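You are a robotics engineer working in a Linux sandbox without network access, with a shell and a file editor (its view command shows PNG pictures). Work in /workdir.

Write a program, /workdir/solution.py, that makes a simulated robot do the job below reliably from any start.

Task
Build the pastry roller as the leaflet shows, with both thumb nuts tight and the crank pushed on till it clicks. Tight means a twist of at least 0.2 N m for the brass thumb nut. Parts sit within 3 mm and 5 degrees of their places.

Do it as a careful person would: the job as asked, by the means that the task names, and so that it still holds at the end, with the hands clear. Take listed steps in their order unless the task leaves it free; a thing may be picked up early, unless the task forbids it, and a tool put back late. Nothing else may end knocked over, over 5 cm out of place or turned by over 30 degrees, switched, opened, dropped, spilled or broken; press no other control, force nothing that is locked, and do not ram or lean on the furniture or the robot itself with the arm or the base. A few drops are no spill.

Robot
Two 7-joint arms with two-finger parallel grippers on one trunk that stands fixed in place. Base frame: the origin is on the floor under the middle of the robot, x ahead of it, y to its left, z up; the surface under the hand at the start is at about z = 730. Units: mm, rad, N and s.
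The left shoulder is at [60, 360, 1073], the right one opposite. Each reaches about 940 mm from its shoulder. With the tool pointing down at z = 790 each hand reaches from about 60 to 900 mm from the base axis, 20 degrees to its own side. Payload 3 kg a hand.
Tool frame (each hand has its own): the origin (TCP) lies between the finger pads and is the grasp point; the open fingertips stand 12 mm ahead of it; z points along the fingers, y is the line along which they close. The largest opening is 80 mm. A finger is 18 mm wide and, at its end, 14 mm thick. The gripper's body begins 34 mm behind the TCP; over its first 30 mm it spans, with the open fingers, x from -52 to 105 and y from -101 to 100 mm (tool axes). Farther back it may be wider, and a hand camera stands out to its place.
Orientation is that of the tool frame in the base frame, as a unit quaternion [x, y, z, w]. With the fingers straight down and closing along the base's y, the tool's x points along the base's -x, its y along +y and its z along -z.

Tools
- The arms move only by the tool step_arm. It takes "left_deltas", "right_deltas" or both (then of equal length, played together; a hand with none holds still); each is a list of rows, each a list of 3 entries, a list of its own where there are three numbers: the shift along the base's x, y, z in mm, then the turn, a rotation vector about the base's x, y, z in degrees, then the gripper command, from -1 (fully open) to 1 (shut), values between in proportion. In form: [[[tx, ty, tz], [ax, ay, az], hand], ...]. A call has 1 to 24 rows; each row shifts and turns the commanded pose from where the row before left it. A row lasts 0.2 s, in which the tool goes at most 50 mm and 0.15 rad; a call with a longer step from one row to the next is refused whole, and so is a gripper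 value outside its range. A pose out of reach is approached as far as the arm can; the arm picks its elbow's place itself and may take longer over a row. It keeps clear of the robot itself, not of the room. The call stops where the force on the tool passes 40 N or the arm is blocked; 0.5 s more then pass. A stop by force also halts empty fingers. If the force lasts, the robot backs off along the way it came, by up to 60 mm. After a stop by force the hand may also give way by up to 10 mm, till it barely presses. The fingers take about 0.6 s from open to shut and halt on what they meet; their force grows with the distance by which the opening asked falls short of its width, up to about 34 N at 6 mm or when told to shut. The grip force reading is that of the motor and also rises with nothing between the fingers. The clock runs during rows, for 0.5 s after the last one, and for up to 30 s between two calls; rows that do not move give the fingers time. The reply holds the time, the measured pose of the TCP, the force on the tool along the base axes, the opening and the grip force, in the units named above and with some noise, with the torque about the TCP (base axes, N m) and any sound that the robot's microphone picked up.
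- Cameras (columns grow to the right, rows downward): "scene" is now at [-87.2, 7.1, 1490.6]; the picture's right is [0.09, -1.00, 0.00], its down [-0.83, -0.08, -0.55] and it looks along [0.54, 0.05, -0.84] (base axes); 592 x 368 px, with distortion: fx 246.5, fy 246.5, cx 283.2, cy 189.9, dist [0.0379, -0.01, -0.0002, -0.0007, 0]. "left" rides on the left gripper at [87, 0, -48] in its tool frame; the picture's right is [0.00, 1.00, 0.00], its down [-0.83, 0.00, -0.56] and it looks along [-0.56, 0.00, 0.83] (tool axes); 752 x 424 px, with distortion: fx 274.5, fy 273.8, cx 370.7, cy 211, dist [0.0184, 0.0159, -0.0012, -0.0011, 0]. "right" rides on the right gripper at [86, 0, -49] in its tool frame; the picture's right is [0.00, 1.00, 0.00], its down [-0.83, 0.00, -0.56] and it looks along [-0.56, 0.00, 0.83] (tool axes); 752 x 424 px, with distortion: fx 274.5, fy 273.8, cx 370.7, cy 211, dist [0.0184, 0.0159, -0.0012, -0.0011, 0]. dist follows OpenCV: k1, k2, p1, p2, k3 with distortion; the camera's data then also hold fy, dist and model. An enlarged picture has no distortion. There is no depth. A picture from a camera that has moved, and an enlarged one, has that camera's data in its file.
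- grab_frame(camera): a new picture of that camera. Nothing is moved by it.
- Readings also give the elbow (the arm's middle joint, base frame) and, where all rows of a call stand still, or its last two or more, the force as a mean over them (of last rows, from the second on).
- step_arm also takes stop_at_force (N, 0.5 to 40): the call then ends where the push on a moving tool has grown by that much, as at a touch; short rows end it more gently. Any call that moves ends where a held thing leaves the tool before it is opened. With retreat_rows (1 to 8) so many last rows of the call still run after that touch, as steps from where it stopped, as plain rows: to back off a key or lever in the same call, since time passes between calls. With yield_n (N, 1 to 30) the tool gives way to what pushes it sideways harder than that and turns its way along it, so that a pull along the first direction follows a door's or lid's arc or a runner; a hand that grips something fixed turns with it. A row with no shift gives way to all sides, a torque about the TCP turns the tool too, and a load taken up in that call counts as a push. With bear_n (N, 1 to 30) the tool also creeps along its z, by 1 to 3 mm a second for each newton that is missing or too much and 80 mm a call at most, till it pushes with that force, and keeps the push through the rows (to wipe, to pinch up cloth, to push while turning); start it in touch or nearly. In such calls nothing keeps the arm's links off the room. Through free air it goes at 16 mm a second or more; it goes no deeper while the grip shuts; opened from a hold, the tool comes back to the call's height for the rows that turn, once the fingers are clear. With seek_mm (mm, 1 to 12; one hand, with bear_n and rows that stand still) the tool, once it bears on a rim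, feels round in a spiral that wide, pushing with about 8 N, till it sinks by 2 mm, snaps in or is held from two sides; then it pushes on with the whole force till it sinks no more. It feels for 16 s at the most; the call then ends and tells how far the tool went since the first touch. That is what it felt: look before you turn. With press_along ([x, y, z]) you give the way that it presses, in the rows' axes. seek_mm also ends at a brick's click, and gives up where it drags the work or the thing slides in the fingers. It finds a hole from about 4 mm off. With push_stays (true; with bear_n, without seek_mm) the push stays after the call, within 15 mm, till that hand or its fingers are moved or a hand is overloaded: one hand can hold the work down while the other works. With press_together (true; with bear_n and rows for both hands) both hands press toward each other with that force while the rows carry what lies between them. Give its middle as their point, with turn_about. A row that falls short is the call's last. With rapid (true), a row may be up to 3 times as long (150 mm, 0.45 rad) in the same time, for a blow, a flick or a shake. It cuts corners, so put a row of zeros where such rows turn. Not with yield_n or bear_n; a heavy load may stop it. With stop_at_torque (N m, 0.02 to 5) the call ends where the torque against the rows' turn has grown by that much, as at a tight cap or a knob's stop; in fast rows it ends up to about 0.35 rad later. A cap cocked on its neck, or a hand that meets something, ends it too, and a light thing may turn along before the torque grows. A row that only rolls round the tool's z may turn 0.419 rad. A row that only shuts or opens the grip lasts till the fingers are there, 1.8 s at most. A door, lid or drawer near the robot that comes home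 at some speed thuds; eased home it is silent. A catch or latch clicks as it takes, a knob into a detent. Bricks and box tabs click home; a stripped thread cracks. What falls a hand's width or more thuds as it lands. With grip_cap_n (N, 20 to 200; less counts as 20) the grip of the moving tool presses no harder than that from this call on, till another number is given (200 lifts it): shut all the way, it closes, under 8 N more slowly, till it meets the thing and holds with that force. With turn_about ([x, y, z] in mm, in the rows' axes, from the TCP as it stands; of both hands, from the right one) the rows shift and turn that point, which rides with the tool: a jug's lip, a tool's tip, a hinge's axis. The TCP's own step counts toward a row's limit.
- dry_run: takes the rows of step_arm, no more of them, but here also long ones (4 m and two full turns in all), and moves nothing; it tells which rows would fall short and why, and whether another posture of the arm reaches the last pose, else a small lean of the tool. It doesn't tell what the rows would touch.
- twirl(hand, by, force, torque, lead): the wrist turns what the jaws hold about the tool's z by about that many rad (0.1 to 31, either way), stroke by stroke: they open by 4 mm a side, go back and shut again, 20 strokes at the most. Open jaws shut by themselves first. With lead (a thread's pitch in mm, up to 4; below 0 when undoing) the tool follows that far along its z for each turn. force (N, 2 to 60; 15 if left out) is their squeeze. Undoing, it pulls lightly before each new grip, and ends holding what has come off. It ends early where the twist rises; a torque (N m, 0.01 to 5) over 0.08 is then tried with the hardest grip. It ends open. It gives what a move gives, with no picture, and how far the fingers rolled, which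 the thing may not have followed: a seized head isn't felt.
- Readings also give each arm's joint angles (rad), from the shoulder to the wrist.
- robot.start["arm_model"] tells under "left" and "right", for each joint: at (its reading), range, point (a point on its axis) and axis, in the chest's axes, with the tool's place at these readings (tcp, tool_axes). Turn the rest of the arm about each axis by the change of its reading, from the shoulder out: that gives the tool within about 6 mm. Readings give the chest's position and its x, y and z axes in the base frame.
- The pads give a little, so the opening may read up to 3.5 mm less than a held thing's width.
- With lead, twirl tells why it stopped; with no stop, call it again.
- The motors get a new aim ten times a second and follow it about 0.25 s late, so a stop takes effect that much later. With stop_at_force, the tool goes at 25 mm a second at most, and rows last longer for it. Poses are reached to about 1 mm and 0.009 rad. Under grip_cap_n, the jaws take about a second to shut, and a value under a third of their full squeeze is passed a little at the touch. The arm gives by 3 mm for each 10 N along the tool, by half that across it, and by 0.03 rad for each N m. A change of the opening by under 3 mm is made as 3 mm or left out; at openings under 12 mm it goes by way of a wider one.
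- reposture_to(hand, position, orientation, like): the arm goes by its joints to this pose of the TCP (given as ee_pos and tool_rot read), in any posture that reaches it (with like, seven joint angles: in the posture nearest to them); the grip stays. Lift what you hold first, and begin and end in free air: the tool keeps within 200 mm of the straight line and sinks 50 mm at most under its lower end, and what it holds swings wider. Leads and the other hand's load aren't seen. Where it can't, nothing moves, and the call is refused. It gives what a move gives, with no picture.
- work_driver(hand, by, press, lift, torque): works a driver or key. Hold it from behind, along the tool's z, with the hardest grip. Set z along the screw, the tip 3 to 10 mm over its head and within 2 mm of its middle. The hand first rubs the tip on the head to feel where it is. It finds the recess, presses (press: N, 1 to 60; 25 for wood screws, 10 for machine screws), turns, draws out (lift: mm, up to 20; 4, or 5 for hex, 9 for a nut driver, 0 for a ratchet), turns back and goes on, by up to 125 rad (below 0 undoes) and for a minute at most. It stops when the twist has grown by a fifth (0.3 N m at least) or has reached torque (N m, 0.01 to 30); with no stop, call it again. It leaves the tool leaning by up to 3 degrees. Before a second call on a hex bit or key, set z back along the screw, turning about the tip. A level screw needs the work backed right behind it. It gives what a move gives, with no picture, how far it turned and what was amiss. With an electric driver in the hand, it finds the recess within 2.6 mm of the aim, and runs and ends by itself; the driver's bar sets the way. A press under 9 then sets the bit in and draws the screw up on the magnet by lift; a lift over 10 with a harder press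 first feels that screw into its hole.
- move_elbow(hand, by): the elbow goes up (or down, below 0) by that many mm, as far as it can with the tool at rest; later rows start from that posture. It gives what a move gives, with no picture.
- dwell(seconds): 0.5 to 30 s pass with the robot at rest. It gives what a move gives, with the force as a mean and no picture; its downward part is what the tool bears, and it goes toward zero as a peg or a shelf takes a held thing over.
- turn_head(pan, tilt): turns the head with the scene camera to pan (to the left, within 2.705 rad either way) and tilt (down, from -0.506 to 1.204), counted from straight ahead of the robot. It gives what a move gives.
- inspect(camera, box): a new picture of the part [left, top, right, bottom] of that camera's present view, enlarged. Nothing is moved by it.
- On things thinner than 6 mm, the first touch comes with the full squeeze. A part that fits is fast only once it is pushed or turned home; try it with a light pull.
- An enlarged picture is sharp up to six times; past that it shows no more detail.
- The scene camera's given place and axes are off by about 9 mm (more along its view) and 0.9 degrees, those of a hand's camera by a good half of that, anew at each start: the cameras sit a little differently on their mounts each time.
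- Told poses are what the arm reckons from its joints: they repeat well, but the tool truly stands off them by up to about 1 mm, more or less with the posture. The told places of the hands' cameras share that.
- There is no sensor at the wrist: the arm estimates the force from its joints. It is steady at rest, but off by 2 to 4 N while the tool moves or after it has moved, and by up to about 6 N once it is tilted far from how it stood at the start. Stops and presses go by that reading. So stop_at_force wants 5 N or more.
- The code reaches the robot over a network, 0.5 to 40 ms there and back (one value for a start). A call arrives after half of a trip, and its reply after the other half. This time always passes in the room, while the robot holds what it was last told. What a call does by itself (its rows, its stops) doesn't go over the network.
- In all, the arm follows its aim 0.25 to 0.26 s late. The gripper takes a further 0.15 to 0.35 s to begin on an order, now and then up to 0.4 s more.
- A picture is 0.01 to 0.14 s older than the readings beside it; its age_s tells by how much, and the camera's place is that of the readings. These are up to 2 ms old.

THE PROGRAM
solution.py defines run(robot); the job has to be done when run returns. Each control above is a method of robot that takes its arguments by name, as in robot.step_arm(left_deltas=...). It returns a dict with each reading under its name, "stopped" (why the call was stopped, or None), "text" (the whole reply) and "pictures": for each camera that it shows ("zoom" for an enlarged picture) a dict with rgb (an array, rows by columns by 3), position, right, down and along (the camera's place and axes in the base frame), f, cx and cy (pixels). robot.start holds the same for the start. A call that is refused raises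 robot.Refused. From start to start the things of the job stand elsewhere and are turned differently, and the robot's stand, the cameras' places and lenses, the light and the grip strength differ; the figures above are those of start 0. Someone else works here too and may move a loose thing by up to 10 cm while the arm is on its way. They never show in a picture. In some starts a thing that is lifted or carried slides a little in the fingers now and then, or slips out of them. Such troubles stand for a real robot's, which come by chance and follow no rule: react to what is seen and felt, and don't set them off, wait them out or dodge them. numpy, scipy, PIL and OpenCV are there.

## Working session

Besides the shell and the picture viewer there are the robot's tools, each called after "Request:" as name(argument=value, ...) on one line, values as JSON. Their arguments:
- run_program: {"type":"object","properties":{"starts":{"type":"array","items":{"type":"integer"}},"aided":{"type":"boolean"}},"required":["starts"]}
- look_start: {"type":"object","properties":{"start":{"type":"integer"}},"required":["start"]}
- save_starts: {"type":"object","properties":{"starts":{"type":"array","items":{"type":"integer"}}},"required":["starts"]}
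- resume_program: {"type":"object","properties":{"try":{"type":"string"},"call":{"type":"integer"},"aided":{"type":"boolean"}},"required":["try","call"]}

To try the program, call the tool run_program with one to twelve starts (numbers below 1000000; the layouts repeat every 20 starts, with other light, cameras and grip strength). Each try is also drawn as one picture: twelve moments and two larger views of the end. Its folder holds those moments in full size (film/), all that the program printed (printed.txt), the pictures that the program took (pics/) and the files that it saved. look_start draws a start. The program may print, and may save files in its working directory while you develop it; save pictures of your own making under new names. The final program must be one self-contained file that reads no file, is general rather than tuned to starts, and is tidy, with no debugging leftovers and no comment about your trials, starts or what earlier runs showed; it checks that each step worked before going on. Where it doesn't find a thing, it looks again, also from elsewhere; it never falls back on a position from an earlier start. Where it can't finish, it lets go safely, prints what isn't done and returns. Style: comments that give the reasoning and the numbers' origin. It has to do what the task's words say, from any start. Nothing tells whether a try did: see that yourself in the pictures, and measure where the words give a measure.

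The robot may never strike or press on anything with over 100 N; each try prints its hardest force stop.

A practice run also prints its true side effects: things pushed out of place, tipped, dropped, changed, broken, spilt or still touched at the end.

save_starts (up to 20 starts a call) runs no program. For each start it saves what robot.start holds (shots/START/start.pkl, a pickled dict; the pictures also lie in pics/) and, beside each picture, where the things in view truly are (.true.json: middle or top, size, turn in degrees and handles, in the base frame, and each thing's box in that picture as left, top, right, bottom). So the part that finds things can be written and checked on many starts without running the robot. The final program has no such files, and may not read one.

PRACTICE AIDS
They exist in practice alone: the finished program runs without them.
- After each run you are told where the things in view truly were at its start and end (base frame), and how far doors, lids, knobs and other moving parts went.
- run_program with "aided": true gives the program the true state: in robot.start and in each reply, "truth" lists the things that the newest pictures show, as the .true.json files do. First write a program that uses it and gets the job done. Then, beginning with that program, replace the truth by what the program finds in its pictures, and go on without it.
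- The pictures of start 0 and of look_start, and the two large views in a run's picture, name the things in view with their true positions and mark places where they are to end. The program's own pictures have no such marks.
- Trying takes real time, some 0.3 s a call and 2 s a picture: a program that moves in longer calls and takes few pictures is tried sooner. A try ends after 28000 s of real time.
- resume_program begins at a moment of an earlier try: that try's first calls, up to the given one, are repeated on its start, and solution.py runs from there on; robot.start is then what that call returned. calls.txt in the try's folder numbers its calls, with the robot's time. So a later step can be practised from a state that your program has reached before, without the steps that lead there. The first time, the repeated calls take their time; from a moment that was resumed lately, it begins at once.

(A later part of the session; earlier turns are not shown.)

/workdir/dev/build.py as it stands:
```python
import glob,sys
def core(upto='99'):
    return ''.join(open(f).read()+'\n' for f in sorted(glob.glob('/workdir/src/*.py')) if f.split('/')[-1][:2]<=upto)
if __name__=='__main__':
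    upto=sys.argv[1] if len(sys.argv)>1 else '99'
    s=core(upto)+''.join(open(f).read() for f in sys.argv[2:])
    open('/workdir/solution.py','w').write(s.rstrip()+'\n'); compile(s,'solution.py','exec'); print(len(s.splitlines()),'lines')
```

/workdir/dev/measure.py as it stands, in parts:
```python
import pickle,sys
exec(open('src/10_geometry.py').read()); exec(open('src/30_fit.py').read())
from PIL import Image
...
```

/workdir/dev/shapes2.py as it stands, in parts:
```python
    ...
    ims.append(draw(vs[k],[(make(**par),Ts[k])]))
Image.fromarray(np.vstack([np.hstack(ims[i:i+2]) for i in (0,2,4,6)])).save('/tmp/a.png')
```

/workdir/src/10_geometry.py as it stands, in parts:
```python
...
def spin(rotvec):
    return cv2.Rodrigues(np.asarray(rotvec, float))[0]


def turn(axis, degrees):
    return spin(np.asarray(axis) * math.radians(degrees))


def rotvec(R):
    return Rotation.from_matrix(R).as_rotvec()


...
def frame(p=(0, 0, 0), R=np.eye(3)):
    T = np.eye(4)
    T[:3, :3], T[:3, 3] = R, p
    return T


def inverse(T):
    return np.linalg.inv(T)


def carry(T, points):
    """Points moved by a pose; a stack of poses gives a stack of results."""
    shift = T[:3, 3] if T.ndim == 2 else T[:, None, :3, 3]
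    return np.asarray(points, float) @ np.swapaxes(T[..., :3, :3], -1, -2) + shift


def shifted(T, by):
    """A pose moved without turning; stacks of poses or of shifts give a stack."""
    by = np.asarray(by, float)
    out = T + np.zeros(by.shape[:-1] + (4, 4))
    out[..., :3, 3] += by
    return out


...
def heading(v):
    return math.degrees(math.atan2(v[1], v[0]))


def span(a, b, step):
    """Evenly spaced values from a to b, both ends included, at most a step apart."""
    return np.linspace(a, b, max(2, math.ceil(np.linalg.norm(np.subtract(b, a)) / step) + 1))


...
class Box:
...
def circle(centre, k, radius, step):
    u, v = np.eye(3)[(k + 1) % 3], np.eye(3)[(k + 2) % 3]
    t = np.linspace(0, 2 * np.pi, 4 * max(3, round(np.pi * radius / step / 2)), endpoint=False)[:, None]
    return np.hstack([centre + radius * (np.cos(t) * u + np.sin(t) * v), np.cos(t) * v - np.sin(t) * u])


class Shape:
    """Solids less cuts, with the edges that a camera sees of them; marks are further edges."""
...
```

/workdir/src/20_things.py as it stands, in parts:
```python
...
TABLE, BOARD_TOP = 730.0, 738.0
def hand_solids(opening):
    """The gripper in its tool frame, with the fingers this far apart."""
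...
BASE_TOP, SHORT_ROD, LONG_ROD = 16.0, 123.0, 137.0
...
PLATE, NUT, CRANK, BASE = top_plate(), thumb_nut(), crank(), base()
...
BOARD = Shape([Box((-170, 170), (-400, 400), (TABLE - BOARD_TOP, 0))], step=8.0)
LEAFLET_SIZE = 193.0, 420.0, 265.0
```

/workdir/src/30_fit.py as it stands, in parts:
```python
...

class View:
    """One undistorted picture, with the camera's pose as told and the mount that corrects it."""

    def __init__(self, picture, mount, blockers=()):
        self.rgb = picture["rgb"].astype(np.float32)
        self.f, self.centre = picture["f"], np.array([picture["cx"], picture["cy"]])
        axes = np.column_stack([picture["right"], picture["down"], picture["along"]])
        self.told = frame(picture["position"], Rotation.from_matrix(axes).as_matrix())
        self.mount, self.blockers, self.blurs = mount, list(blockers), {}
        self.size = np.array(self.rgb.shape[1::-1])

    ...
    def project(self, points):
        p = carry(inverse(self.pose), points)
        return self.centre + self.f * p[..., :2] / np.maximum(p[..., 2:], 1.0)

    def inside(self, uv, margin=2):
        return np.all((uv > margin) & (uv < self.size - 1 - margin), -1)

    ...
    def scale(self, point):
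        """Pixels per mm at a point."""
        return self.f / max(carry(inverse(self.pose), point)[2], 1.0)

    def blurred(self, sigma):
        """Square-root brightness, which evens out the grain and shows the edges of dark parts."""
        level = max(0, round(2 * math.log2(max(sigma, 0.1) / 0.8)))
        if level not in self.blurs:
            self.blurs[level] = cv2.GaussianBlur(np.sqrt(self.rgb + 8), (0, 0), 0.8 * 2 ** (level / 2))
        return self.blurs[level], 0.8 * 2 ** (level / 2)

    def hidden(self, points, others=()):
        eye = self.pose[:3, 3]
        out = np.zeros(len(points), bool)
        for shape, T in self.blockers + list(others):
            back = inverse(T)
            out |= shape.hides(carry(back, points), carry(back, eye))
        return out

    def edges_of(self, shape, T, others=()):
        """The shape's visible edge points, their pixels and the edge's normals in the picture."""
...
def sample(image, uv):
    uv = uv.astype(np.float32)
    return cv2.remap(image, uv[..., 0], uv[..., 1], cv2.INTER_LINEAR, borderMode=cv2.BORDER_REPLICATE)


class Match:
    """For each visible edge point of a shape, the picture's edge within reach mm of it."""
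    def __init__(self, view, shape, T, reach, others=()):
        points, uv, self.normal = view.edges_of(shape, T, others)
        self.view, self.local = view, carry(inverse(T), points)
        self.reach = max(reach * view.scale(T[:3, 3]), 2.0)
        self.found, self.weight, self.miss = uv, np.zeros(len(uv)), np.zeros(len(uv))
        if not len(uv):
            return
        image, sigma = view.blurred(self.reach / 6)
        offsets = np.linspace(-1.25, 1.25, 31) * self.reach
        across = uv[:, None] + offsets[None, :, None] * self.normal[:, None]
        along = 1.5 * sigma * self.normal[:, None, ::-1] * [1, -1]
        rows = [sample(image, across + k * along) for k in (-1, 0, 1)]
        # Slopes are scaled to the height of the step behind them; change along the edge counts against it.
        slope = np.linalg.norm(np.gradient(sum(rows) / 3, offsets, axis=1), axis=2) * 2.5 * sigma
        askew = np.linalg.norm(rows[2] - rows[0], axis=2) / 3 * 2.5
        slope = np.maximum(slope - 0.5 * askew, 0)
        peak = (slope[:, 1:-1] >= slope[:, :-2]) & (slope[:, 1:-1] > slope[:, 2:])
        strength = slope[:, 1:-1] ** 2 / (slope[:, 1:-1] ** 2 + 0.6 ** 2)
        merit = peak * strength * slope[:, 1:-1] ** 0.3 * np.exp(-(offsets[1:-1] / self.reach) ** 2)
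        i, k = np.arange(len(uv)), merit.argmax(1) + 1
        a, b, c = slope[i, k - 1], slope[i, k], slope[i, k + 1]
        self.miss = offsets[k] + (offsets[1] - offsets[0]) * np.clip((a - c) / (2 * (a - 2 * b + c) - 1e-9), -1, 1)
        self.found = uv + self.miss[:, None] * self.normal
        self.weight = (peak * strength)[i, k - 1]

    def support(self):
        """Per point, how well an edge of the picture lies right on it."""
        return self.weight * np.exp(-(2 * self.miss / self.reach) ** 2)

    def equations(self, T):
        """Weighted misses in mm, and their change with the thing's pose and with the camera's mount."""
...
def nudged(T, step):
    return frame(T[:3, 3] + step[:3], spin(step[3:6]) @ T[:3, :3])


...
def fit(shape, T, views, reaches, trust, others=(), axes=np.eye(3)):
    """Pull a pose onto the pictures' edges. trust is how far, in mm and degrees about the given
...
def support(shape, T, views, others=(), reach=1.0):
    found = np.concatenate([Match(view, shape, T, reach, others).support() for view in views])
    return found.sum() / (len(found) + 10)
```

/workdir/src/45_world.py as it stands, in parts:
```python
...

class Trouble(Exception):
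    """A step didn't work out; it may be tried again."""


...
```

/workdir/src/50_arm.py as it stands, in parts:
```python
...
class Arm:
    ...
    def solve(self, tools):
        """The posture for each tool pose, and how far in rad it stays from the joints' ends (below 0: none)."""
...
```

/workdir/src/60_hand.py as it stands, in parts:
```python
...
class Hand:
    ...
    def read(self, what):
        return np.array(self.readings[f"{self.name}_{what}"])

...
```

Request:
run_program(starts=[9,13,14,15,16,17,18,19], aided=true)

```text
start 9: the program ran to its end; ended at 86 s after 74 calls; force stops 0; side effects: none; picture: runs/018_start9/film.png
truly, at the start (base frame, mm): bronze seat block middle [564.0, -208.0, 752.0], turned -150.0 degrees; bronze seat block middle [821.0, -264.0, 751.0], turned -131.0 degrees; white spacer block middle [780.0, -40.0, 759.0], turned 76.0 degrees; white spacer block middle [500.0, -122.0, 759.0], turned -156.0 degrees; black cover block middle [677.0, -74.0, 751.0], turned -58.0 degrees; black cover block middle [722.0, -368.0, 750.0], turned 53.0 degrees; wooden roller middle [761.0, 312.0, 758.0], turned -180.0 degrees; steel drive roller middle [671.0, 301.0, 758.0], turned 180.0 degrees; red top plate middle [548.0, 36.0, 750.0], turned -83.0 degrees; brass thumb nut middle [489.0, -297.0, 748.0], turned -92.0 degrees; brass thumb nut middle [837.0, -342.0, 743.0], turned 93.0 degrees; roller crank middle [572.0, -291.0, 749.0], turned 0.0 degrees; roller base middle [675.0, 57.0, 806.0], turned -90.0 degrees; green prep board middle [645.0, 37.0, 737.0], turned -90.0 degrees
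truly, at the end (base frame, mm): bronze seat block middle [564.0, -208.0, 752.0], turned -150.0 degrees; bronze seat block middle [821.0, -264.0, 751.0], turned -131.0 degrees; white spacer block middle [780.0, -40.0, 759.0], turned 76.0 degrees; white spacer block middle [500.0, -122.0, 759.0], turned -156.0 degrees; black cover block middle [677.0, -74.0, 751.0], turned -58.0 degrees; black cover block middle [722.0, -368.0, 750.0], turned 53.0 degrees; wooden roller middle [761.0, 312.0, 758.0], turned -180.0 degrees; steel drive roller middle [671.0, 301.0, 758.0], turned 180.0 degrees; red top plate middle [548.0, 36.0, 750.0], turned -83.0 degrees; brass thumb nut middle [489.0, -297.0, 748.0], turned -92.0 degrees; brass thumb nut middle [837.0, -342.0, 743.0], turned 93.0 degrees; roller crank middle [572.0, -291.0, 749.0], turned 0.0 degrees
left 19 19 13 13 worst 0.041
right 20 20 21 23 worst 0.232

start 13: the program ran to its end; ended at 79 s after 70 calls; force stops 0; side effects: none; picture: runs/018_start13/film.png
truly, at the start (base frame, mm): bronze seat block middle [476.0, -141.0, 752.0], turned 142.0 degrees; bronze seat block middle [595.0, -141.0, 752.0], turned 177.0 degrees; white spacer block middle [609.0, -15.0, 759.0], turned 173.0 degrees; white spacer block middle [386.0, -125.0, 759.0], turned 79.0 degrees; black cover block middle [659.0, -328.0, 751.0], turned 58.0 degrees; black cover block middle [659.0, -424.0, 749.0], turned -140.0 degrees; wooden roller middle [611.0, 262.0, 758.0], turned -180.0 degrees; steel drive roller middle [521.0, 251.0, 758.0], turned 180.0 degrees; red top plate middle [358.0, 45.0, 750.0], turned 79.0 degrees; brass thumb nut middle [605.0, -247.0, 748.0], turned -167.0 degrees; brass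 thumb nut middle [501.0, -255.0, 748.0], turned 90.0 degrees; roller crank middle [422.0, -341.0, 749.0], turned 0.0 degrees; roller leaflet middle [811.0, 37.0, 863.0], turned -95.0 degrees; roller base middle [525.0, 7.0, 806.0], turned -90.0 degrees; green prep board middle [495.0, -13.0, 737.0], turned -90.0 degrees
truly, at the end (base frame, mm): bronze seat block middle [476.0, -141.0, 752.0], turned 142.0 degrees; bronze seat block middle [595.0, -141.0, 752.0], turned 177.0 degrees; white spacer block middle [609.0, -15.0, 759.0], turned 173.0 degrees; white spacer block middle [386.0, -125.0, 759.0], turned 79.0 degrees; black cover block middle [659.0, -328.0, 751.0], turned 58.0 degrees; black cover block middle [659.0, -424.0, 749.0], turned -140.0 degrees; wooden roller middle [611.0, 262.0, 758.0], turned -180.0 degrees; steel drive roller middle [521.0, 251.0, 758.0], turned 180.0 degrees; red top plate middle [358.0, 45.0, 750.0], turned 79.0 degrees; brass thumb nut middle [605.0, -247.0, 748.0], turned -167.0 degrees; brass thumb nut middle [501.0, -255.0, 748.0], turned 90.0 degrees; roller crank middle [422.0, -341.0, 749.0], turned 0.0 degrees
left 19 20 14 15 worst 0.091
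right 20 19 15 13 worst 0.218

start 14: the program ran to its end; ended at 78 s after 69 calls; force stops 0; side effects: none; picture: runs/018_start14/film.png
truly, at the start (base frame, mm): bronze seat block middle [286.0, -130.0, 752.0], turned -54.0 degrees; bronze seat block middle [473.0, -205.0, 752.0], turned 14.0 degrees; white spacer block middle [452.0, -461.0, 759.0], turned -81.0 degrees; white spacer block middle [220.0, -195.0, 757.0], turned 119.0 degrees; black cover block middle [302.0, -284.0, 751.0], turned -151.0 degrees; black cover block middle [523.0, -154.0, 751.0], turned -28.0 degrees; wooden roller middle [511.0, 212.0, 758.0], turned -180.0 degrees; steel drive roller middle [421.0, 201.0, 758.0], turned 180.0 degrees; red top plate middle [269.0, 37.0, 750.0], turned 81.0 degrees; brass thumb nut middle [478.0, -386.0, 748.0], turned 46.0 degrees; brass thumb nut middle [415.0, -299.0, 748.0], turned -159.0 degrees; roller crank middle [322.0, -391.0, 749.0], turned 0.0 degrees; roller base middle [425.0, -43.0, 806.0], turned -90.0 degrees; green prep board middle [395.0, -63.0, 737.0], turned -90.0 degrees; roller leaflet middle [686.0, -144.0, 863.0], turned -88.0 degrees
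truly, at the end (base frame, mm): bronze seat block middle [286.0, -130.0, 752.0], turned -54.0 degrees; bronze seat block middle [473.0, -205.0, 752.0], turned 14.0 degrees; white spacer block middle [452.0, -461.0, 759.0], turned -81.0 degrees; white spacer block middle [220.0, -195.0, 757.0], turned 119.0 degrees; black cover block middle [302.0, -284.0, 751.0], turned -151.0 degrees; black cover block middle [523.0, -154.0, 751.0], turned -28.0 degrees; wooden roller middle [511.0, 212.0, 758.0], turned -180.0 degrees; steel drive roller middle [421.0, 201.0, 758.0], turned 180.0 degrees; red top plate middle [269.0, 37.0, 750.0], turned 81.0 degrees; brass thumb nut middle [478.0, -386.0, 748.0], turned 46.0 degrees; brass thumb nut middle [415.0, -299.0, 748.0], turned -159.0 degrees; roller crank middle [322.0, -391.0, 749.0], turned 0.0 degrees
left 19 19 12 13 worst 0.071
right 19 18 16 14 worst 0.161

start 15: the program ran to its end; ended at 78 s after 69 calls; force stops 0; side effects: none; picture: runs/018_start15/film.png
truly, at the start (base frame, mm): bronze seat block middle [627.0, 86.0, 752.0], turned 50.0 degrees; bronze seat block middle [369.0, -483.0, 744.0], turned 68.0 degrees; white spacer block middle [428.0, 23.0, 759.0], turned -22.0 degrees; white spacer block middle [625.0, -249.0, 759.0], turned -63.0 degrees; black cover block middle [352.0, -56.0, 751.0], turned 27.0 degrees; black cover block middle [568.0, -255.0, 751.0], turned 168.0 degrees; wooden roller middle [611.0, 212.0, 758.0], turned 180.0 degrees; steel drive roller middle [521.0, 201.0, 758.0], turned 180.0 degrees; red top plate middle [403.0, 160.0, 750.0], turned 46.0 degrees; brass thumb nut middle [559.0, -400.0, 748.0], turned -105.0 degrees; brass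 thumb nut middle [432.0, -83.0, 748.0], turned 145.0 degrees; roller crank middle [421.0, -391.0, 749.0], turned 0.0 degrees; roller leaflet middle [818.0, -62.0, 863.0], turned -98.0 degrees; green prep board middle [495.0, -63.0, 737.0], turned -90.0 degrees; roller base middle [525.0, -43.0, 806.0], turned -90.0 degrees
truly, at the end (base frame, mm): bronze seat block middle [627.0, 86.0, 752.0], turned 50.0 degrees; bronze seat block middle [369.0, -483.0, 744.0], turned 68.0 degrees; white spacer block middle [428.0, 23.0, 759.0], turned -22.0 degrees; white spacer block middle [625.0, -249.0, 759.0], turned -63.0 degrees; black cover block middle [352.0, -56.0, 751.0], turned 27.0 degrees; black cover block middle [568.0, -255.0, 751.0], turned 168.0 degrees; wooden roller middle [611.0, 212.0, 758.0], turned 180.0 degrees; steel drive roller middle [521.0, 201.0, 758.0], turned 180.0 degrees; red top plate middle [403.0, 160.0, 750.0], turned 46.0 degrees; brass thumb nut middle [559.0, -400.0, 748.0], turned -105.0 degrees; brass thumb nut middle [432.0, -83.0, 748.0], turned 145.0 degrees; roller crank middle [421.0, -391.0, 749.0], turned 0.0 degrees
left 22 21 11 11 worst 0.068
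right 21 20 15 14 worst 0.181

start 16: the program ran to its end; ended at 77 s after 68 calls; force stops 0; side effects: none; picture: runs/018_start16/film.png
truly, at the start (base frame, mm): bronze seat block middle [587.0, -445.0, 744.0], turned 172.0 degrees; bronze seat block middle [314.0, -141.0, 752.0], turned -157.0 degrees; white spacer block middle [261.0, -286.0, 756.0], turned 48.0 degrees; white spacer block middle [353.0, -437.0, 755.0], turned -166.0 degrees; black cover block middle [375.0, 84.0, 751.0], turned -37.0 degrees; black cover block middle [484.0, -139.0, 751.0], turned -169.0 degrees; wooden roller middle [561.0, 262.0, 758.0], turned -180.0 degrees; steel drive roller middle [471.0, 251.0, 758.0], turned 180.0 degrees; red top plate middle [349.0, 193.0, 750.0], turned 28.0 degrees; brass thumb nut middle [546.0, -276.0, 748.0], turned 32.0 degrees; brass thumb nut middle [415.0, -262.0, 748.0], turned 113.0 degrees; roller crank middle [372.0, -341.0, 749.0], turned 0.0 degrees; roller base middle [475.0, 7.0, 806.0], turned -90.0 degrees; green prep board middle [445.0, -13.0, 737.0], turned -90.0 degrees; roller leaflet middle [760.0, 16.0, 863.0], turned -89.0 degrees
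truly, at the end (base frame, mm): bronze seat block middle [587.0, -445.0, 744.0], turned 172.0 degrees; bronze seat block middle [314.0, -141.0, 752.0], turned -157.0 degrees; white spacer block middle [261.0, -286.0, 756.0], turned 48.0 degrees; white spacer block middle [353.0, -437.0, 755.0], turned -166.0 degrees; black cover block middle [375.0, 84.0, 751.0], turned -37.0 degrees; black cover block middle [484.0, -139.0, 751.0], turned -169.0 degrees; wooden roller middle [561.0, 262.0, 758.0], turned -180.0 degrees; steel drive roller middle [471.0, 251.0, 758.0], turned 180.0 degrees; red top plate middle [349.0, 193.0, 750.0], turned 28.0 degrees; brass thumb nut middle [546.0, -276.0, 748.0], turned 32.0 degrees; brass thumb nut middle [415.0, -262.0, 748.0], turned 113.0 degrees; roller crank middle [372.0, -341.0, 749.0], turned 0.0 degrees
left 19 20 12 12 worst 0.201
right 20 20 14 14 worst 0.201

start 17: the program ran to its end; ended at 74 s after 69 calls; force stops 0; side effects: none; picture: runs/018_start17/film.png
truly, at the start (base frame, mm): bronze seat block middle [234.0, -308.0, 752.0], turned -27.0 degrees; bronze seat block middle [513.0, -168.0, 752.0], turned 106.0 degrees; white spacer block middle [383.0, -480.0, 756.0], turned -48.0 degrees; white spacer block middle [522.0, -81.0, 759.0], turned 180.0 degrees; black cover block middle [506.0, -253.0, 751.0], turned 73.0 degrees; black cover block middle [429.0, -184.0, 751.0], turned 5.0 degrees; wooden roller middle [511.0, 212.0, 758.0], turned -180.0 degrees; steel drive roller middle [421.0, 201.0, 758.0], turned 180.0 degrees; red top plate middle [299.0, 253.0, 750.0], turned 165.0 degrees; brass thumb nut middle [346.0, -261.0, 748.0], turned -85.0 degrees; brass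 thumb nut middle [559.0, -356.0, 748.0], turned -66.0 degrees; roller crank middle [322.0, -391.0, 749.0], turned 0.0 degrees; roller leaflet middle [721.0, -20.0, 863.0], turned -80.0 degrees; roller base middle [425.0, -43.0, 806.0], turned -90.0 degrees; green prep board middle [395.0, -63.0, 737.0], turned -90.0 degrees
truly, at the end (base frame, mm): bronze seat block middle [234.0, -308.0, 752.0], turned -27.0 degrees; bronze seat block middle [513.0, -168.0, 752.0], turned 106.0 degrees; white spacer block middle [383.0, -480.0, 756.0], turned -48.0 degrees; white spacer block middle [522.0, -81.0, 759.0], turned 180.0 degrees; black cover block middle [506.0, -253.0, 751.0], turned 73.0 degrees; black cover block middle [429.0, -184.0, 751.0], turned 5.0 degrees; wooden roller middle [511.0, 212.0, 758.0], turned -180.0 degrees; steel drive roller middle [421.0, 201.0, 758.0], turned 180.0 degrees; red top plate middle [299.0, 253.0, 750.0], turned 165.0 degrees; brass thumb nut middle [346.0, -261.0, 748.0], turned -85.0 degrees; brass thumb nut middle [559.0, -356.0, 748.0], turned -66.0 degrees; roller crank middle [322.0, -391.0, 749.0], turned 0.0 degrees
left 20 19 11 11 worst 0.062
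right 19 18 15 14 worst 0.126

start 18: the program ran to its end; ended at 77 s after 69 calls; force stops 0; side effects: none; picture: runs/018_start18/film.png
truly, at the start (base frame, mm): bronze seat block middle [316.0, 67.0, 752.0], turned 82.0 degrees; bronze seat block middle [627.0, -237.0, 750.0], turned 103.0 degrees; white spacer block middle [569.0, -223.0, 759.0], turned 1.0 degrees; white spacer block middle [389.0, -56.0, 759.0], turned 10.0 degrees; black cover block middle [283.0, -270.0, 751.0], turned 156.0 degrees; black cover block middle [589.0, -103.0, 751.0], turned 71.0 degrees; wooden roller middle [561.0, 312.0, 758.0], turned 180.0 degrees; steel drive roller middle [471.0, 301.0, 758.0], turned 180.0 degrees; red top plate middle [367.0, 380.0, 750.0], turned 108.0 degrees; brass thumb nut middle [634.0, -342.0, 743.0], turned -92.0 degrees; brass thumb nut middle [437.0, -337.0, 748.0], turned 95.0 degrees; roller crank middle [371.0, -291.0, 749.0], turned 0.0 degrees; roller leaflet middle [749.0, 86.0, 863.0], turned -93.0 degrees; roller base middle [475.0, 57.0, 806.0], turned -90.0 degrees; green prep board middle [445.0, 37.0, 737.0], turned -90.0 degrees
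truly, at the end (base frame, mm): bronze seat block middle [316.0, 67.0, 752.0], turned 82.0 degrees; bronze seat block middle [627.0, -237.0, 750.0], turned 103.0 degrees; white spacer block middle [569.0, -223.0, 759.0], turned 1.0 degrees; white spacer block middle [389.0, -56.0, 759.0], turned 10.0 degrees; black cover block middle [283.0, -270.0, 751.0], turned 156.0 degrees; black cover block middle [589.0, -103.0, 751.0], turned 71.0 degrees; wooden roller middle [561.0, 312.0, 758.0], turned 180.0 degrees; steel drive roller middle [471.0, 301.0, 758.0], turned 180.0 degrees; red top plate middle [367.0, 380.0, 750.0], turned 108.0 degrees; brass thumb nut middle [634.0, -342.0, 743.0], turned -92.0 degrees; brass thumb nut middle [437.0, -337.0, 748.0], turned 95.0 degrees; roller crank middle [371.0, -291.0, 749.0], turned 0.0 degrees
left 20 20 13 12 worst 0.204
right 20 20 15 13 worst 0.204

start 19: the program ran to its end; ended at 76 s after 71 calls; force stops 0; side effects: none; picture: runs/018_start19/film.png
truly, at the start (base frame, mm): bronze seat block middle [482.0, -76.0, 752.0], turned -139.0 degrees; bronze seat block middle [526.0, -446.0, 739.0], turned -66.0 degrees; white spacer block middle [412.0, -263.0, 756.0], turned -135.0 degrees; white spacer block middle [722.0, -391.0, 759.0], turned -79.0 degrees; black cover block middle [432.0, -158.0, 751.0], turned 18.0 degrees; black cover block middle [726.0, -196.0, 751.0], turned -118.0 degrees; wooden roller middle [711.0, 262.0, 758.0], turned 180.0 degrees; steel drive roller middle [621.0, 251.0, 758.0], turned 180.0 degrees; red top plate middle [422.0, 264.0, 750.0], turned 93.0 degrees; brass thumb nut middle [561.0, -143.0, 748.0], turned 144.0 degrees; brass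 thumb nut middle [600.0, -344.0, 748.0], turned -26.0 degrees; roller crank middle [521.0, -341.0, 749.0], turned 0.0 degrees; roller base middle [625.0, 7.0, 806.0], turned -90.0 degrees; green prep board middle [595.0, -13.0, 737.0], turned -90.0 degrees; roller leaflet middle [899.0, 14.0, 863.0], turned -87.0 degrees
truly, at the end (base frame, mm): bronze seat block middle [482.0, -76.0, 752.0], turned -139.0 degrees; bronze seat block middle [526.0, -446.0, 739.0], turned -66.0 degrees; white spacer block middle [412.0, -263.0, 756.0], turned -135.0 degrees; white spacer block middle [722.0, -391.0, 759.0], turned -79.0 degrees; black cover block middle [432.0, -158.0, 751.0], turned 18.0 degrees; black cover block middle [726.0, -196.0, 751.0], turned -118.0 degrees; wooden roller middle [711.0, 262.0, 758.0], turned 180.0 degrees; steel drive roller middle [621.0, 251.0, 758.0], turned 180.0 degrees; red top plate middle [422.0, 264.0, 750.0], turned 93.0 degrees; brass thumb nut middle [561.0, -143.0, 748.0], turned 144.0 degrees; brass thumb nut middle [600.0, -344.0, 748.0], turned -26.0 degrees; roller crank middle [521.0, -341.0, 749.0], turned 0.0 degrees
left 19 19 12 12 worst 0.049
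right 20 19 15 14 worst 0.049
```

```bash
cd /workdir && cat > dev/data.py <<'E'
import sys,pickle,glob,time
sys.path.insert(0,'/workdir/dev')
from build import core
exec(core('69'))
np.set_printoptions(precision=2,suppress=True,linewidth=200)
def path(s):
    return 'runs/014_start0/data.pkl' if s==0 else (f'runs/018_start{s}/data.pkl' if s==9 or s>12 else f'runs/015_start{s}/data.pkl')
def load(s):
    D=pickle.load(open(path(s),'rb'))
    mounts={'left':np.eye(4),'right':np.eye(4)}; V={}
    for p in D['pics']:
        pic={**p['pic'],'rgb':cv2.imdecode(p['pic']['rgb'],cv2.IMREAD_COLOR)}
        v=View(pic,mounts[p['hand']],[(Shape(hand_solids(p['width'])[:7],step=50.0),p['tool'])]); v.hand=p['hand']
        V.setdefault(p['tag'],[]).append(v)
    T={}
    for t in D['truth']:
        if not any(np.linalg.norm(np.subtract(o['centre'],t['centre']))<12 for o in T.get(t['name'],[])): T.setdefault(t['name'],[]).append(t)
    return V,mounts,T
def draw(view,items,up=1,col=(0,0,255)):
    im=cv2.resize(view.rgb.astype(np.uint8),None,fx=up,fy=up,interpolation=cv2.INTER_CUBIC)
    for s,T in items:
        _,uv,_=view.edges_of(s,T)
        for u,v in (uv+.5)*up-.5: cv2.circle(im,(int(u*16),int(v*16)),12,col,-1,cv2.LINE_AA,4)
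    return im
def save(ims,cols,out='/tmp/a.png',width=None):
    if width: ims=[cv2.resize(i,(width,round(i.shape[0]*width/i.shape[1])),interpolation=cv2.INTER_AREA) for i in ims]
    ims=list(ims)+[np.zeros_like(ims[0])]*(-len(ims)%cols)
    cv2.imwrite(out,np.vstack([np.hstack(ims[i:i+cols]) for i in range(0,len(ims),cols)])[...,::-1])
E
python - <<'E'
exec(open('dev/data.py').read())
ims=[]
for s in (9,14,16,17):
    V,m,T=load(s)
    ims+=[v.rgb.astype(np.uint8) for v in V['over'][1:]]
for s in (12,16,19):
    V,m,T=load(s)
    ims+=[v.rgb.astype(np.uint8) for v in V['survey'][-3:]]
save(ims,3,width=600)
print(V['survey'][-1].rgb.shape,V['survey'][-1].f, V['cal'][0].f)
E
```

```text
(421, 752, 3) 486.2 467.8
```

View /tmp/a.png

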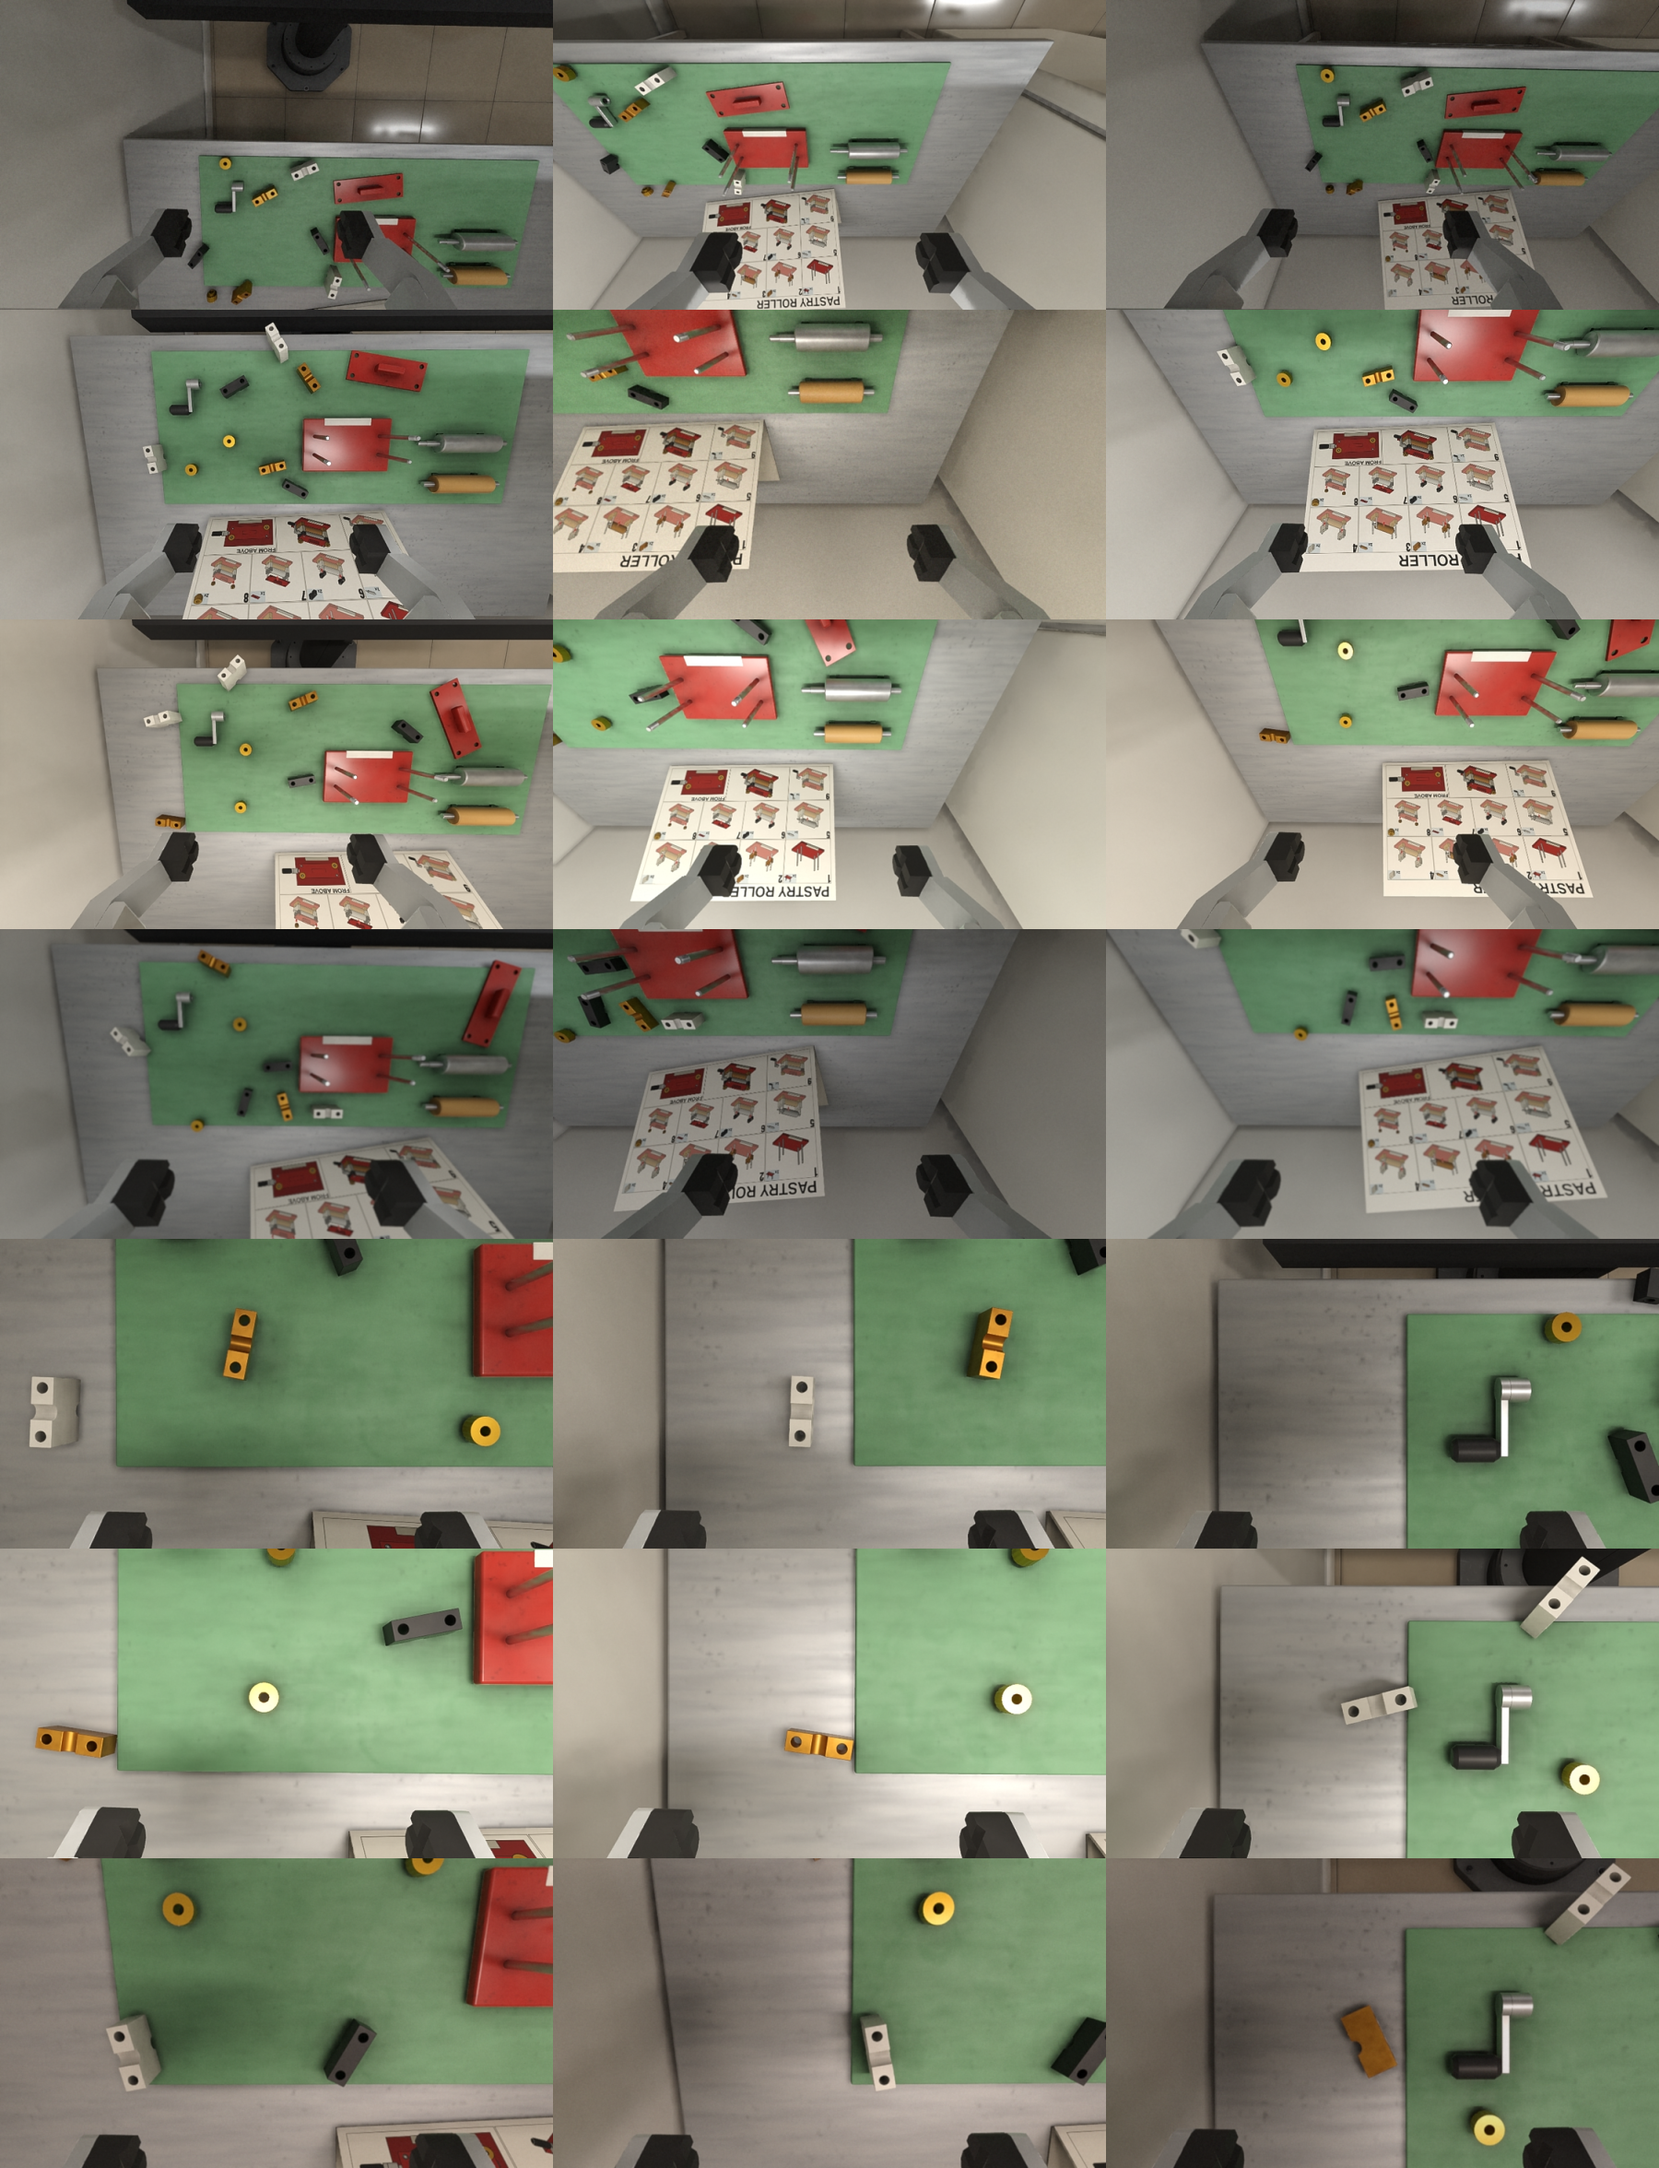

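```bash
cd /workdir && python - <<'E'
s=open('src/30_fit.py').read()
s=s.replace("""        self.mount, self.blockers, self.blurs = mount, list(blockers), {}""","""        self.mount, self.blockers, self.blurs, self.fields = mount, list(blockers), {}, {}""")
s=s.replace("""    def hidden(self, points, others=()):""","""    def edge_field(self, sigma):
        \"\"\"Per pixel, the doubled direction of the edge there; its length goes toward 1 for a clear edge.\"\"\"
        image, sigma = self.blurred(sigma)
        if sigma not in self.fields:
            gy, gx = np.multiply(np.gradient(image, axis=(0, 1)), 2.5 * sigma)
            field = np.dstack([(gx * gx - gy * gy).sum(2), 2 * (gx * gy).sum(2)])
            field /= (gx * gx + gy * gy).sum(2, keepdims=True) + EDGE ** 2
            field = cv2.GaussianBlur(field, (0, 0), sigma)
            field[[0, -1]] = field[:, [0, -1]] = 0
            self.fields[sigma] = field
        return self.fields[sigma]

    def hidden(self, points, others=()):""")
s=s.replace("""class View:""","""EDGE = 0.6      # a step in square-root brightness that is half believed: some 13 grey levels at mid grey


class View:""")
s=s.replace("+ 0.6 ** 2)","+ EDGE ** 2)")
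s+='''

def search(shape, poses, radius, tolerance, views, others=()):
    """Slide each pose about on its level; return the shifted poses and how well each one's edges then fit."""
    steps = span(-radius, radius, 1.4 * tolerance)
    shifts = np.array([(x, y, 0) for x in steps for y in steps if math.hypot(x, y) <= 1.1 * radius])
    scores, counts = np.zeros((len(poses), len(shifts))), np.full(len(poses), 10.0)
    for view, (k, T) in itertools.product(views, enumerate(poses)):
        points, _, normal = view.edges_of(shape, T, others)
        if len(points):
            some = np.linspace(0, len(points) - 1, min(len(points), 90)).astype(int)
            nx, ny = normal[some].T
            field = view.edge_field(tolerance * view.scale(T[:3, 3]) / 2)
            found = sample(field, view.project(points[some] + shifts[:, None]))
            scores[k] += found[..., 0] @ (nx * nx - ny * ny) + found[..., 1] @ (2 * nx * ny)
            counts[k] += len(some)
    return shifted(np.array(poses), shifts[scores.argmax(1)]), scores.max(1) / counts


def calibrate(shape, T, views):
    """Find a camera's mount, which its views share, along with the pose of a thing seen from many sides."""
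    mount = views[0].mount
    for reach in (12, 12, 8, 8, 5, 3, 2, 2, 1.5, 1, 1):
        matches = [Match(view, shape, T, reach) for view in views]
        for _ in range(4):
            miss, by_pose, by_mount = (np.concatenate(p) for p in zip(*(m.equations(T) for m in matches)))
            J = np.hstack([by_pose, by_mount])
            step = np.linalg.solve(J.T @ J + 1e-3 * np.eye(12), J.T @ miss)
            T = nudged(T, step[:6])
            mount[:] = mount @ frame(step[6:9], spin(step[9:]))
    return T, min(support(shape, T, [view]) for view in views)
'''
open('src/30_fit.py','w').write(s)
s=open('src/20_things.py').read()
s=s.replace("LEAFLET_SIZE = 193.0, 420.0, 265.0\n","""LEAFLET_SIZE = 193.0, 420.0, 265.0
LEAFLET = Shape([Box((0, 0.5), (-210, 210), (0, math.hypot(96.5, 265)))], step=6.0)     # its printed side,
LEAFLET_LEAN = frame(R=turn(Y, math.degrees(math.atan2(96.5, 265))))                    # which leans back
""")
open('src/20_things.py','w').write(s)
E
cat > src/40_find.py <<'E'

# ---------------------------------------------------------------- finding things

FLAT = (50, 50, 0.7, 0.3, 0.3, 30)      # how far a pose may give, in mm and degrees, when it rests on a level
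FREE = (20, 20, 10, 20, 20, 30)         # and when it may lean or hang anywhere


def plan_view(views, masks, points):
    """For each point, the share of the views that see it in which their mask is set there."""
    hits, seen = np.zeros(len(points)), np.zeros(len(points))
    for view, mask in zip(views, masks):
        uv = view.project(points)
        sees = view.inside(uv)
        sees[sees] = ~view.hidden(points[sees])
        u, v = uv[sees].round().astype(int).T
        hits[sees] += mask[v, u]
        seen += sees
    return hits / np.maximum(seen, 1)


def grid(xs, ys, z):
    return np.stack(np.broadcast_arrays(xs[:, None], ys[None], z), -1)


def largest_patch(views, masks, z):
    """The smallest rectangle round the largest patch of a mask on a level: its pose, y along its length, and sides."""
    cells = grid(np.arange(150, 1000, 4.0), np.arange(-700, 700, 4.0), z)
    share = plan_view(views, masks, cells.reshape(-1, 3)).reshape(cells.shape[:2])
    patches = cv2.morphologyEx((share > 0.4).astype(np.uint8), cv2.MORPH_OPEN, np.ones((3, 3), np.uint8))
    count, labels, stats, _ = cv2.connectedComponentsWithStats(patches)
    if count < 2:
        return np.eye(4), np.zeros(2)
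    centre, sides, yaw = cv2.minAreaRect(cells[labels == 1 + stats[1:, 4].argmax(), :2].astype(np.float32))
    yaw = (yaw + 90 * (sides[0] > sides[1]) + 90) % 180 - 90
    return frame((*centre, z), turn(Z, yaw)), np.sort(sides)


def is_green(view):
    r, g, b = cv2.split(view.blurred(1)[0] ** 2)
    return g > 1.12 * np.maximum(r, b)


def is_red(view):
    """Glare turns the paint pink, but leaves its green and blue alike, unlike those of brass and wood."""
    r, g, b = cv2.split(view.blurred(1)[0] ** 2)
    return (r > 1.25 * g) & (g - b < 0.35 * (r - g))


def find_board(views):
    T, sides = largest_patch(views, [is_green(view) for view in views], BOARD_TOP)
    if np.abs(sides - (340, 800)).max() > 70:
        raise Trouble("the board wasn't found")
    return fit(BOARD, T, views, (20, 12, 8, 5), FLAT)[0]


def find_leaflet(views, board):
    """It stands behind the board and faces the robot."""
    poses = [board @ frame((245, y, TABLE - BOARD_TOP), turn(Z, yaw)) @ LEAFLET_LEAN
             for y in range(-240, 241, 80) for yaw in range(-18, 19, 3)]
    poses, scores = search(LEAFLET, poses, 65, 6, views)
    T, share = fit(LEAFLET, poses[scores.argmax()], views, (12, 8, 5), (50, 50, 2, 0.5, 0.5, 30))
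    return T @ inverse(LEAFLET_LEAN), scores.max(), share


def find_base(views):
    T, sides = largest_patch(views, [is_red(view) for view in views], BOARD_TOP + BASE_TOP)
    poses = [frame((*T[:2, 3], BOARD_TOP), turn(Z, yaw)) for yaw in range(-90, 91, 6)]
    poses, scores = search(BASE.shape, poses, 60, 6, views)
    T, share = fit(BASE.shape, poses[scores.argmax()], views, (10, 6, 4), FLAT)
    return T, scores.max(), sides
E
sed -i 's/^class Trouble(Exception):/class Trouble(Exception):/' src/45_world.py
cat > dev/t_find.py <<'E'
exec(open('dev/data.py').read())
out={}
for s in map(int,sys.argv[1:]) if len(sys.argv)>1 else range(20):
    V,m,T=load(s); t0=time.time()
    B=find_board(V['over']); tb=T['green prep board'][0]['centre']
    L,ls,lsh=find_leaflet(V['over'],B); tl=T.get('roller leaflet',[dict(centre=[0,0,0],yaw=-90)])[0]
    A,sc,sides=find_base(V['over']); ta=T['roller base'][0]['centre']
    t1=time.time()
    print(s,'board',(B[:2,3]-tb[:2]).round(),round(heading(B[:3,0]),1),'leaf',(carry(L,(96.5,0,0))[:2]-tl['centre'][:2]).round(),round(heading(L[:3,0])-tl['yaw']-90,1),round(ls,2),'base',(A[:2,3]-ta[:2]).round(),round(heading(A[:3,0]),1),round(sc,2),sides.round(),end=' | ')
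    for h in m:
        P,sh=calibrate(BASE.shape,A,[v for v in V['cal'] if v.hand==h]); out[s,h]=(P,m[h].copy())
        print((P[:3,3]-[*ta[:2],738]).round(1),np.degrees(rotvec(P[:3,:3])).round(1),round(sh,2),end=' ')
    print(round(t1-t0,1),round(time.time()-t1,1))
    out[s]=B,L
if len(sys.argv)==1: pickle.dump(out,open('dev/cal.pkl','wb'))
E
python dev/t_find.py
```

```text
0 board [-6. -3.] -0.5 leaf [10. -5.] 0.1 0.45 base [-5.  1.] -0.1 0.57 [112. 192.] | [0.3 0.7 0.4] [-0.   0.2  0. ] 0.61 [-0.4 -0.8 -0.4] [-0.   0.2 -0.1] 0.63 0.8 1.6
1 board [-4.  0.] -0.1 leaf [ 1. -1.] -0.8 0.56 base [-2.  2.] 0.4 0.52 [112. 196.] | [0.2 0.1 0.6] [-0.   0.3  0. ] 0.6 [-1.8  0.8 -0.6] [-0.1  0.3 -0.2] 0.54 0.7 1.6
2 board [-1. -5.] -0.3 leaf [10. -9.] -1.6 0.6 base [ 0. -6.] -0.1 0.48 [120. 204.] | [-0.7  0.5  0.8] [ 0.   0.3 -0. ] 0.52 [-1.6 -1.3  0.5] [-0.   0.3 -0.3] 0.54 0.8 1.6
3 board [-5.  0.] 0.4 leaf [7. 5.] 2.9 0.52 base [-6.  2.] 0.4 0.43 [116. 188.] | [-1.8 -0.6  0.8] [-0.1  0.4  0.2] 0.55 [ 0.5 -0.1  0.1] [-0.1  0.3 -0.1] 0.67 0.8 1.6
4 board [ 2. -5.] -0.3 leaf [12. -5.] -1.5 0.53 base [-7.  1.] 0.8 0.45 [124. 192.] | [ 0.5 -0.2  0.4] [ 0.   0.2 -0. ] 0.67 [-0.4  0.5  0.1] [0.  0.3 0. ] 0.62 0.8 1.7
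5 board [-3. -6.] -0.8 leaf [ 5. -7.] -0.0 0.56 base [-3. -2.] 0.2 0.49 [116. 192.] | [-0.4 -1.3  0.8] [ 0.   0.3 -0.4] 0.55 [-0.3  0.9 -0.3] [ 0.   0.3 -0.1] 0.57 0.8 1.8
6 board [ 2. -3.] 0.2 leaf [16.  3.] 1.6 0.53 base [2. 0.] 0.3 0.48 [108. 200.] | [-1.3  0.3  0.7] [-0.   0.2  0. ] 0.58 [ 0.8 -0.4  0.6] [-0.   0.2 -0.1] 0.57 0.8 1.7
7 board [-1. -5.] -0.1 leaf [ -65. -156.] 5.8 0.55 base [7. 1.] 0.5 0.48 [120. 196.] | [-1.4 -1.1  1. ] [-0.   0.3  0. ] 0.64 [ 0.6 -0.6  0.4] [ 0.   0.2 -0. ] 0.62 0.8 1.8
8 board [ 2. -3.] 0.4 leaf [ 8. -2.] -0.6 0.53 base [-4. -1.] -0.4 0.44 [120. 192.] | [-0.7  0.1  0.9] [-0.1  0.2  0.3] 0.32 [ 0.2 -0.9 -0. ] [-0.   0.2 -0. ] 0.63 0.9 1.7
9 board [-3.  3.] -0.0 leaf [16. -9.] 2.6 0.36 base [ 6. -0.] -1.0 0.38 [120. 200.] | [-1.   0.9  1.6] [-0.   0.3  0. ] 0.6 [-0.1 -0.7  0.8] [0.  0.2 0.1] 0.6 1.5 1.7
10 board [ 0. -6.] -0.0 leaf [17. -1.] 1.4 0.59 base [ 4. -1.] 0.8 0.48 [124. 192.] | [-0.7 -0.4  0.6] [ 0.1  0.2 -0.1] 0.53 [0.3 0.2 0.1] [-0.   0.2  0. ] 0.63 0.8 1.7
11 board [-4.  3.] -0.2 leaf [-4. -3.] -0.5 0.62 base [-2. -4.] -0.4 0.47 [121. 194.] | [0.2 0.5 0.9] [ 0.1  0.2 -0.1] 0.61 [-0.8 -1.   0.2] [ 0.1  0.3 -0.2] 0.65 0.7 1.7
12 board [-3. -5.] 0.3 leaf [ 5. 11.] 4.6 0.42 base [-9.  2.] 0.2 0.38 [120. 196.] | [-0.8 -1.4  1. ] [-0.2  0.2 -0.2] 0.57 [0.3 0.4 0.6] [ 0.   0.2 -0.1] 0.59 0.8 1.8
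13 board [-2. -1.] 0.1 leaf [1. 1.] 0.6 0.48 base [-2.  2.] -0.1 0.5 [112. 188.] | [-0.4  1.7  1.6] [ 0.1  0.1 -0.5] 0.49 [-1.3 -0.8  0.5] [0.  0.2 0. ] 0.57 1.6 1.7
14 board [-1.  2.] 0.0 leaf [ 1. -1.] 1.2 0.43 base [-1. -0.] 0.2 0.43 [116. 188.] | [-2.2 -1.3  1.1] [-0.   0.2  0.1] 0.55 [ 1.3  0.5 -0.4] [-0.   0.1 -0. ] 0.65 1.6 1.7
15 board [-5.  2.] -0.2 leaf [1. 1.] -0.2 0.47 base [-4.  0.] -0.0 0.5 [108. 188.] | [-1.8  0.4  0.5] [ 0.   0.3 -0.1] 0.55 [ 0.2 -0.5  0. ] [0.  0.3 0.1] 0.59 1.7 1.7
16 board [  2. -11.] -0.3 leaf [ 4. -5.] 2.0 0.36 base [2. 2.] 0.4 0.49 [112. 188.] | [-0.1 -1.8  0.8] [-0.2  0.1  0.1] 0.62 [ 0.5  0.7 -0.2] [-0.1  0.2 -0.1] 0.67 1.6 1.6
17 board [-5.  6.] -0.6 leaf [ 7. -5.] -2.8 0.37 base [-6. -1.] -0.3 0.43 [112. 192.] | [-0.5  0.8  0.9] [-0.1  0.1  0. ] 0.6 [ 1.5 -2.  -1.3] [-0.  0.  0.] 0.46 1.5 1.7
18 board [-1.  7.] -0.8 leaf [-2. -4.] -0.8 0.43 base [ 1. -5.] -0.3 0.43 [116. 188.] | [-1.1 -0.2  0.5] [ 0.1  0.2 -0.2] 0.54 [0.5 0.6 0.3] [ 0.   0.4 -0.3] 0.64 1.7 1.8
19 board [-7. -9.] 1.1 leaf [ 3. -9.] 0.6 0.44 base [ -5. -10.] -0.5 0.5 [116. 188.] | [-1.3 -0.3  0.6] [-0.   0.3 -0.1] 0.48 [ 0.   0.4 -0.2] [-0.   0.3  0.1] 0.59 1.6 1.8
```

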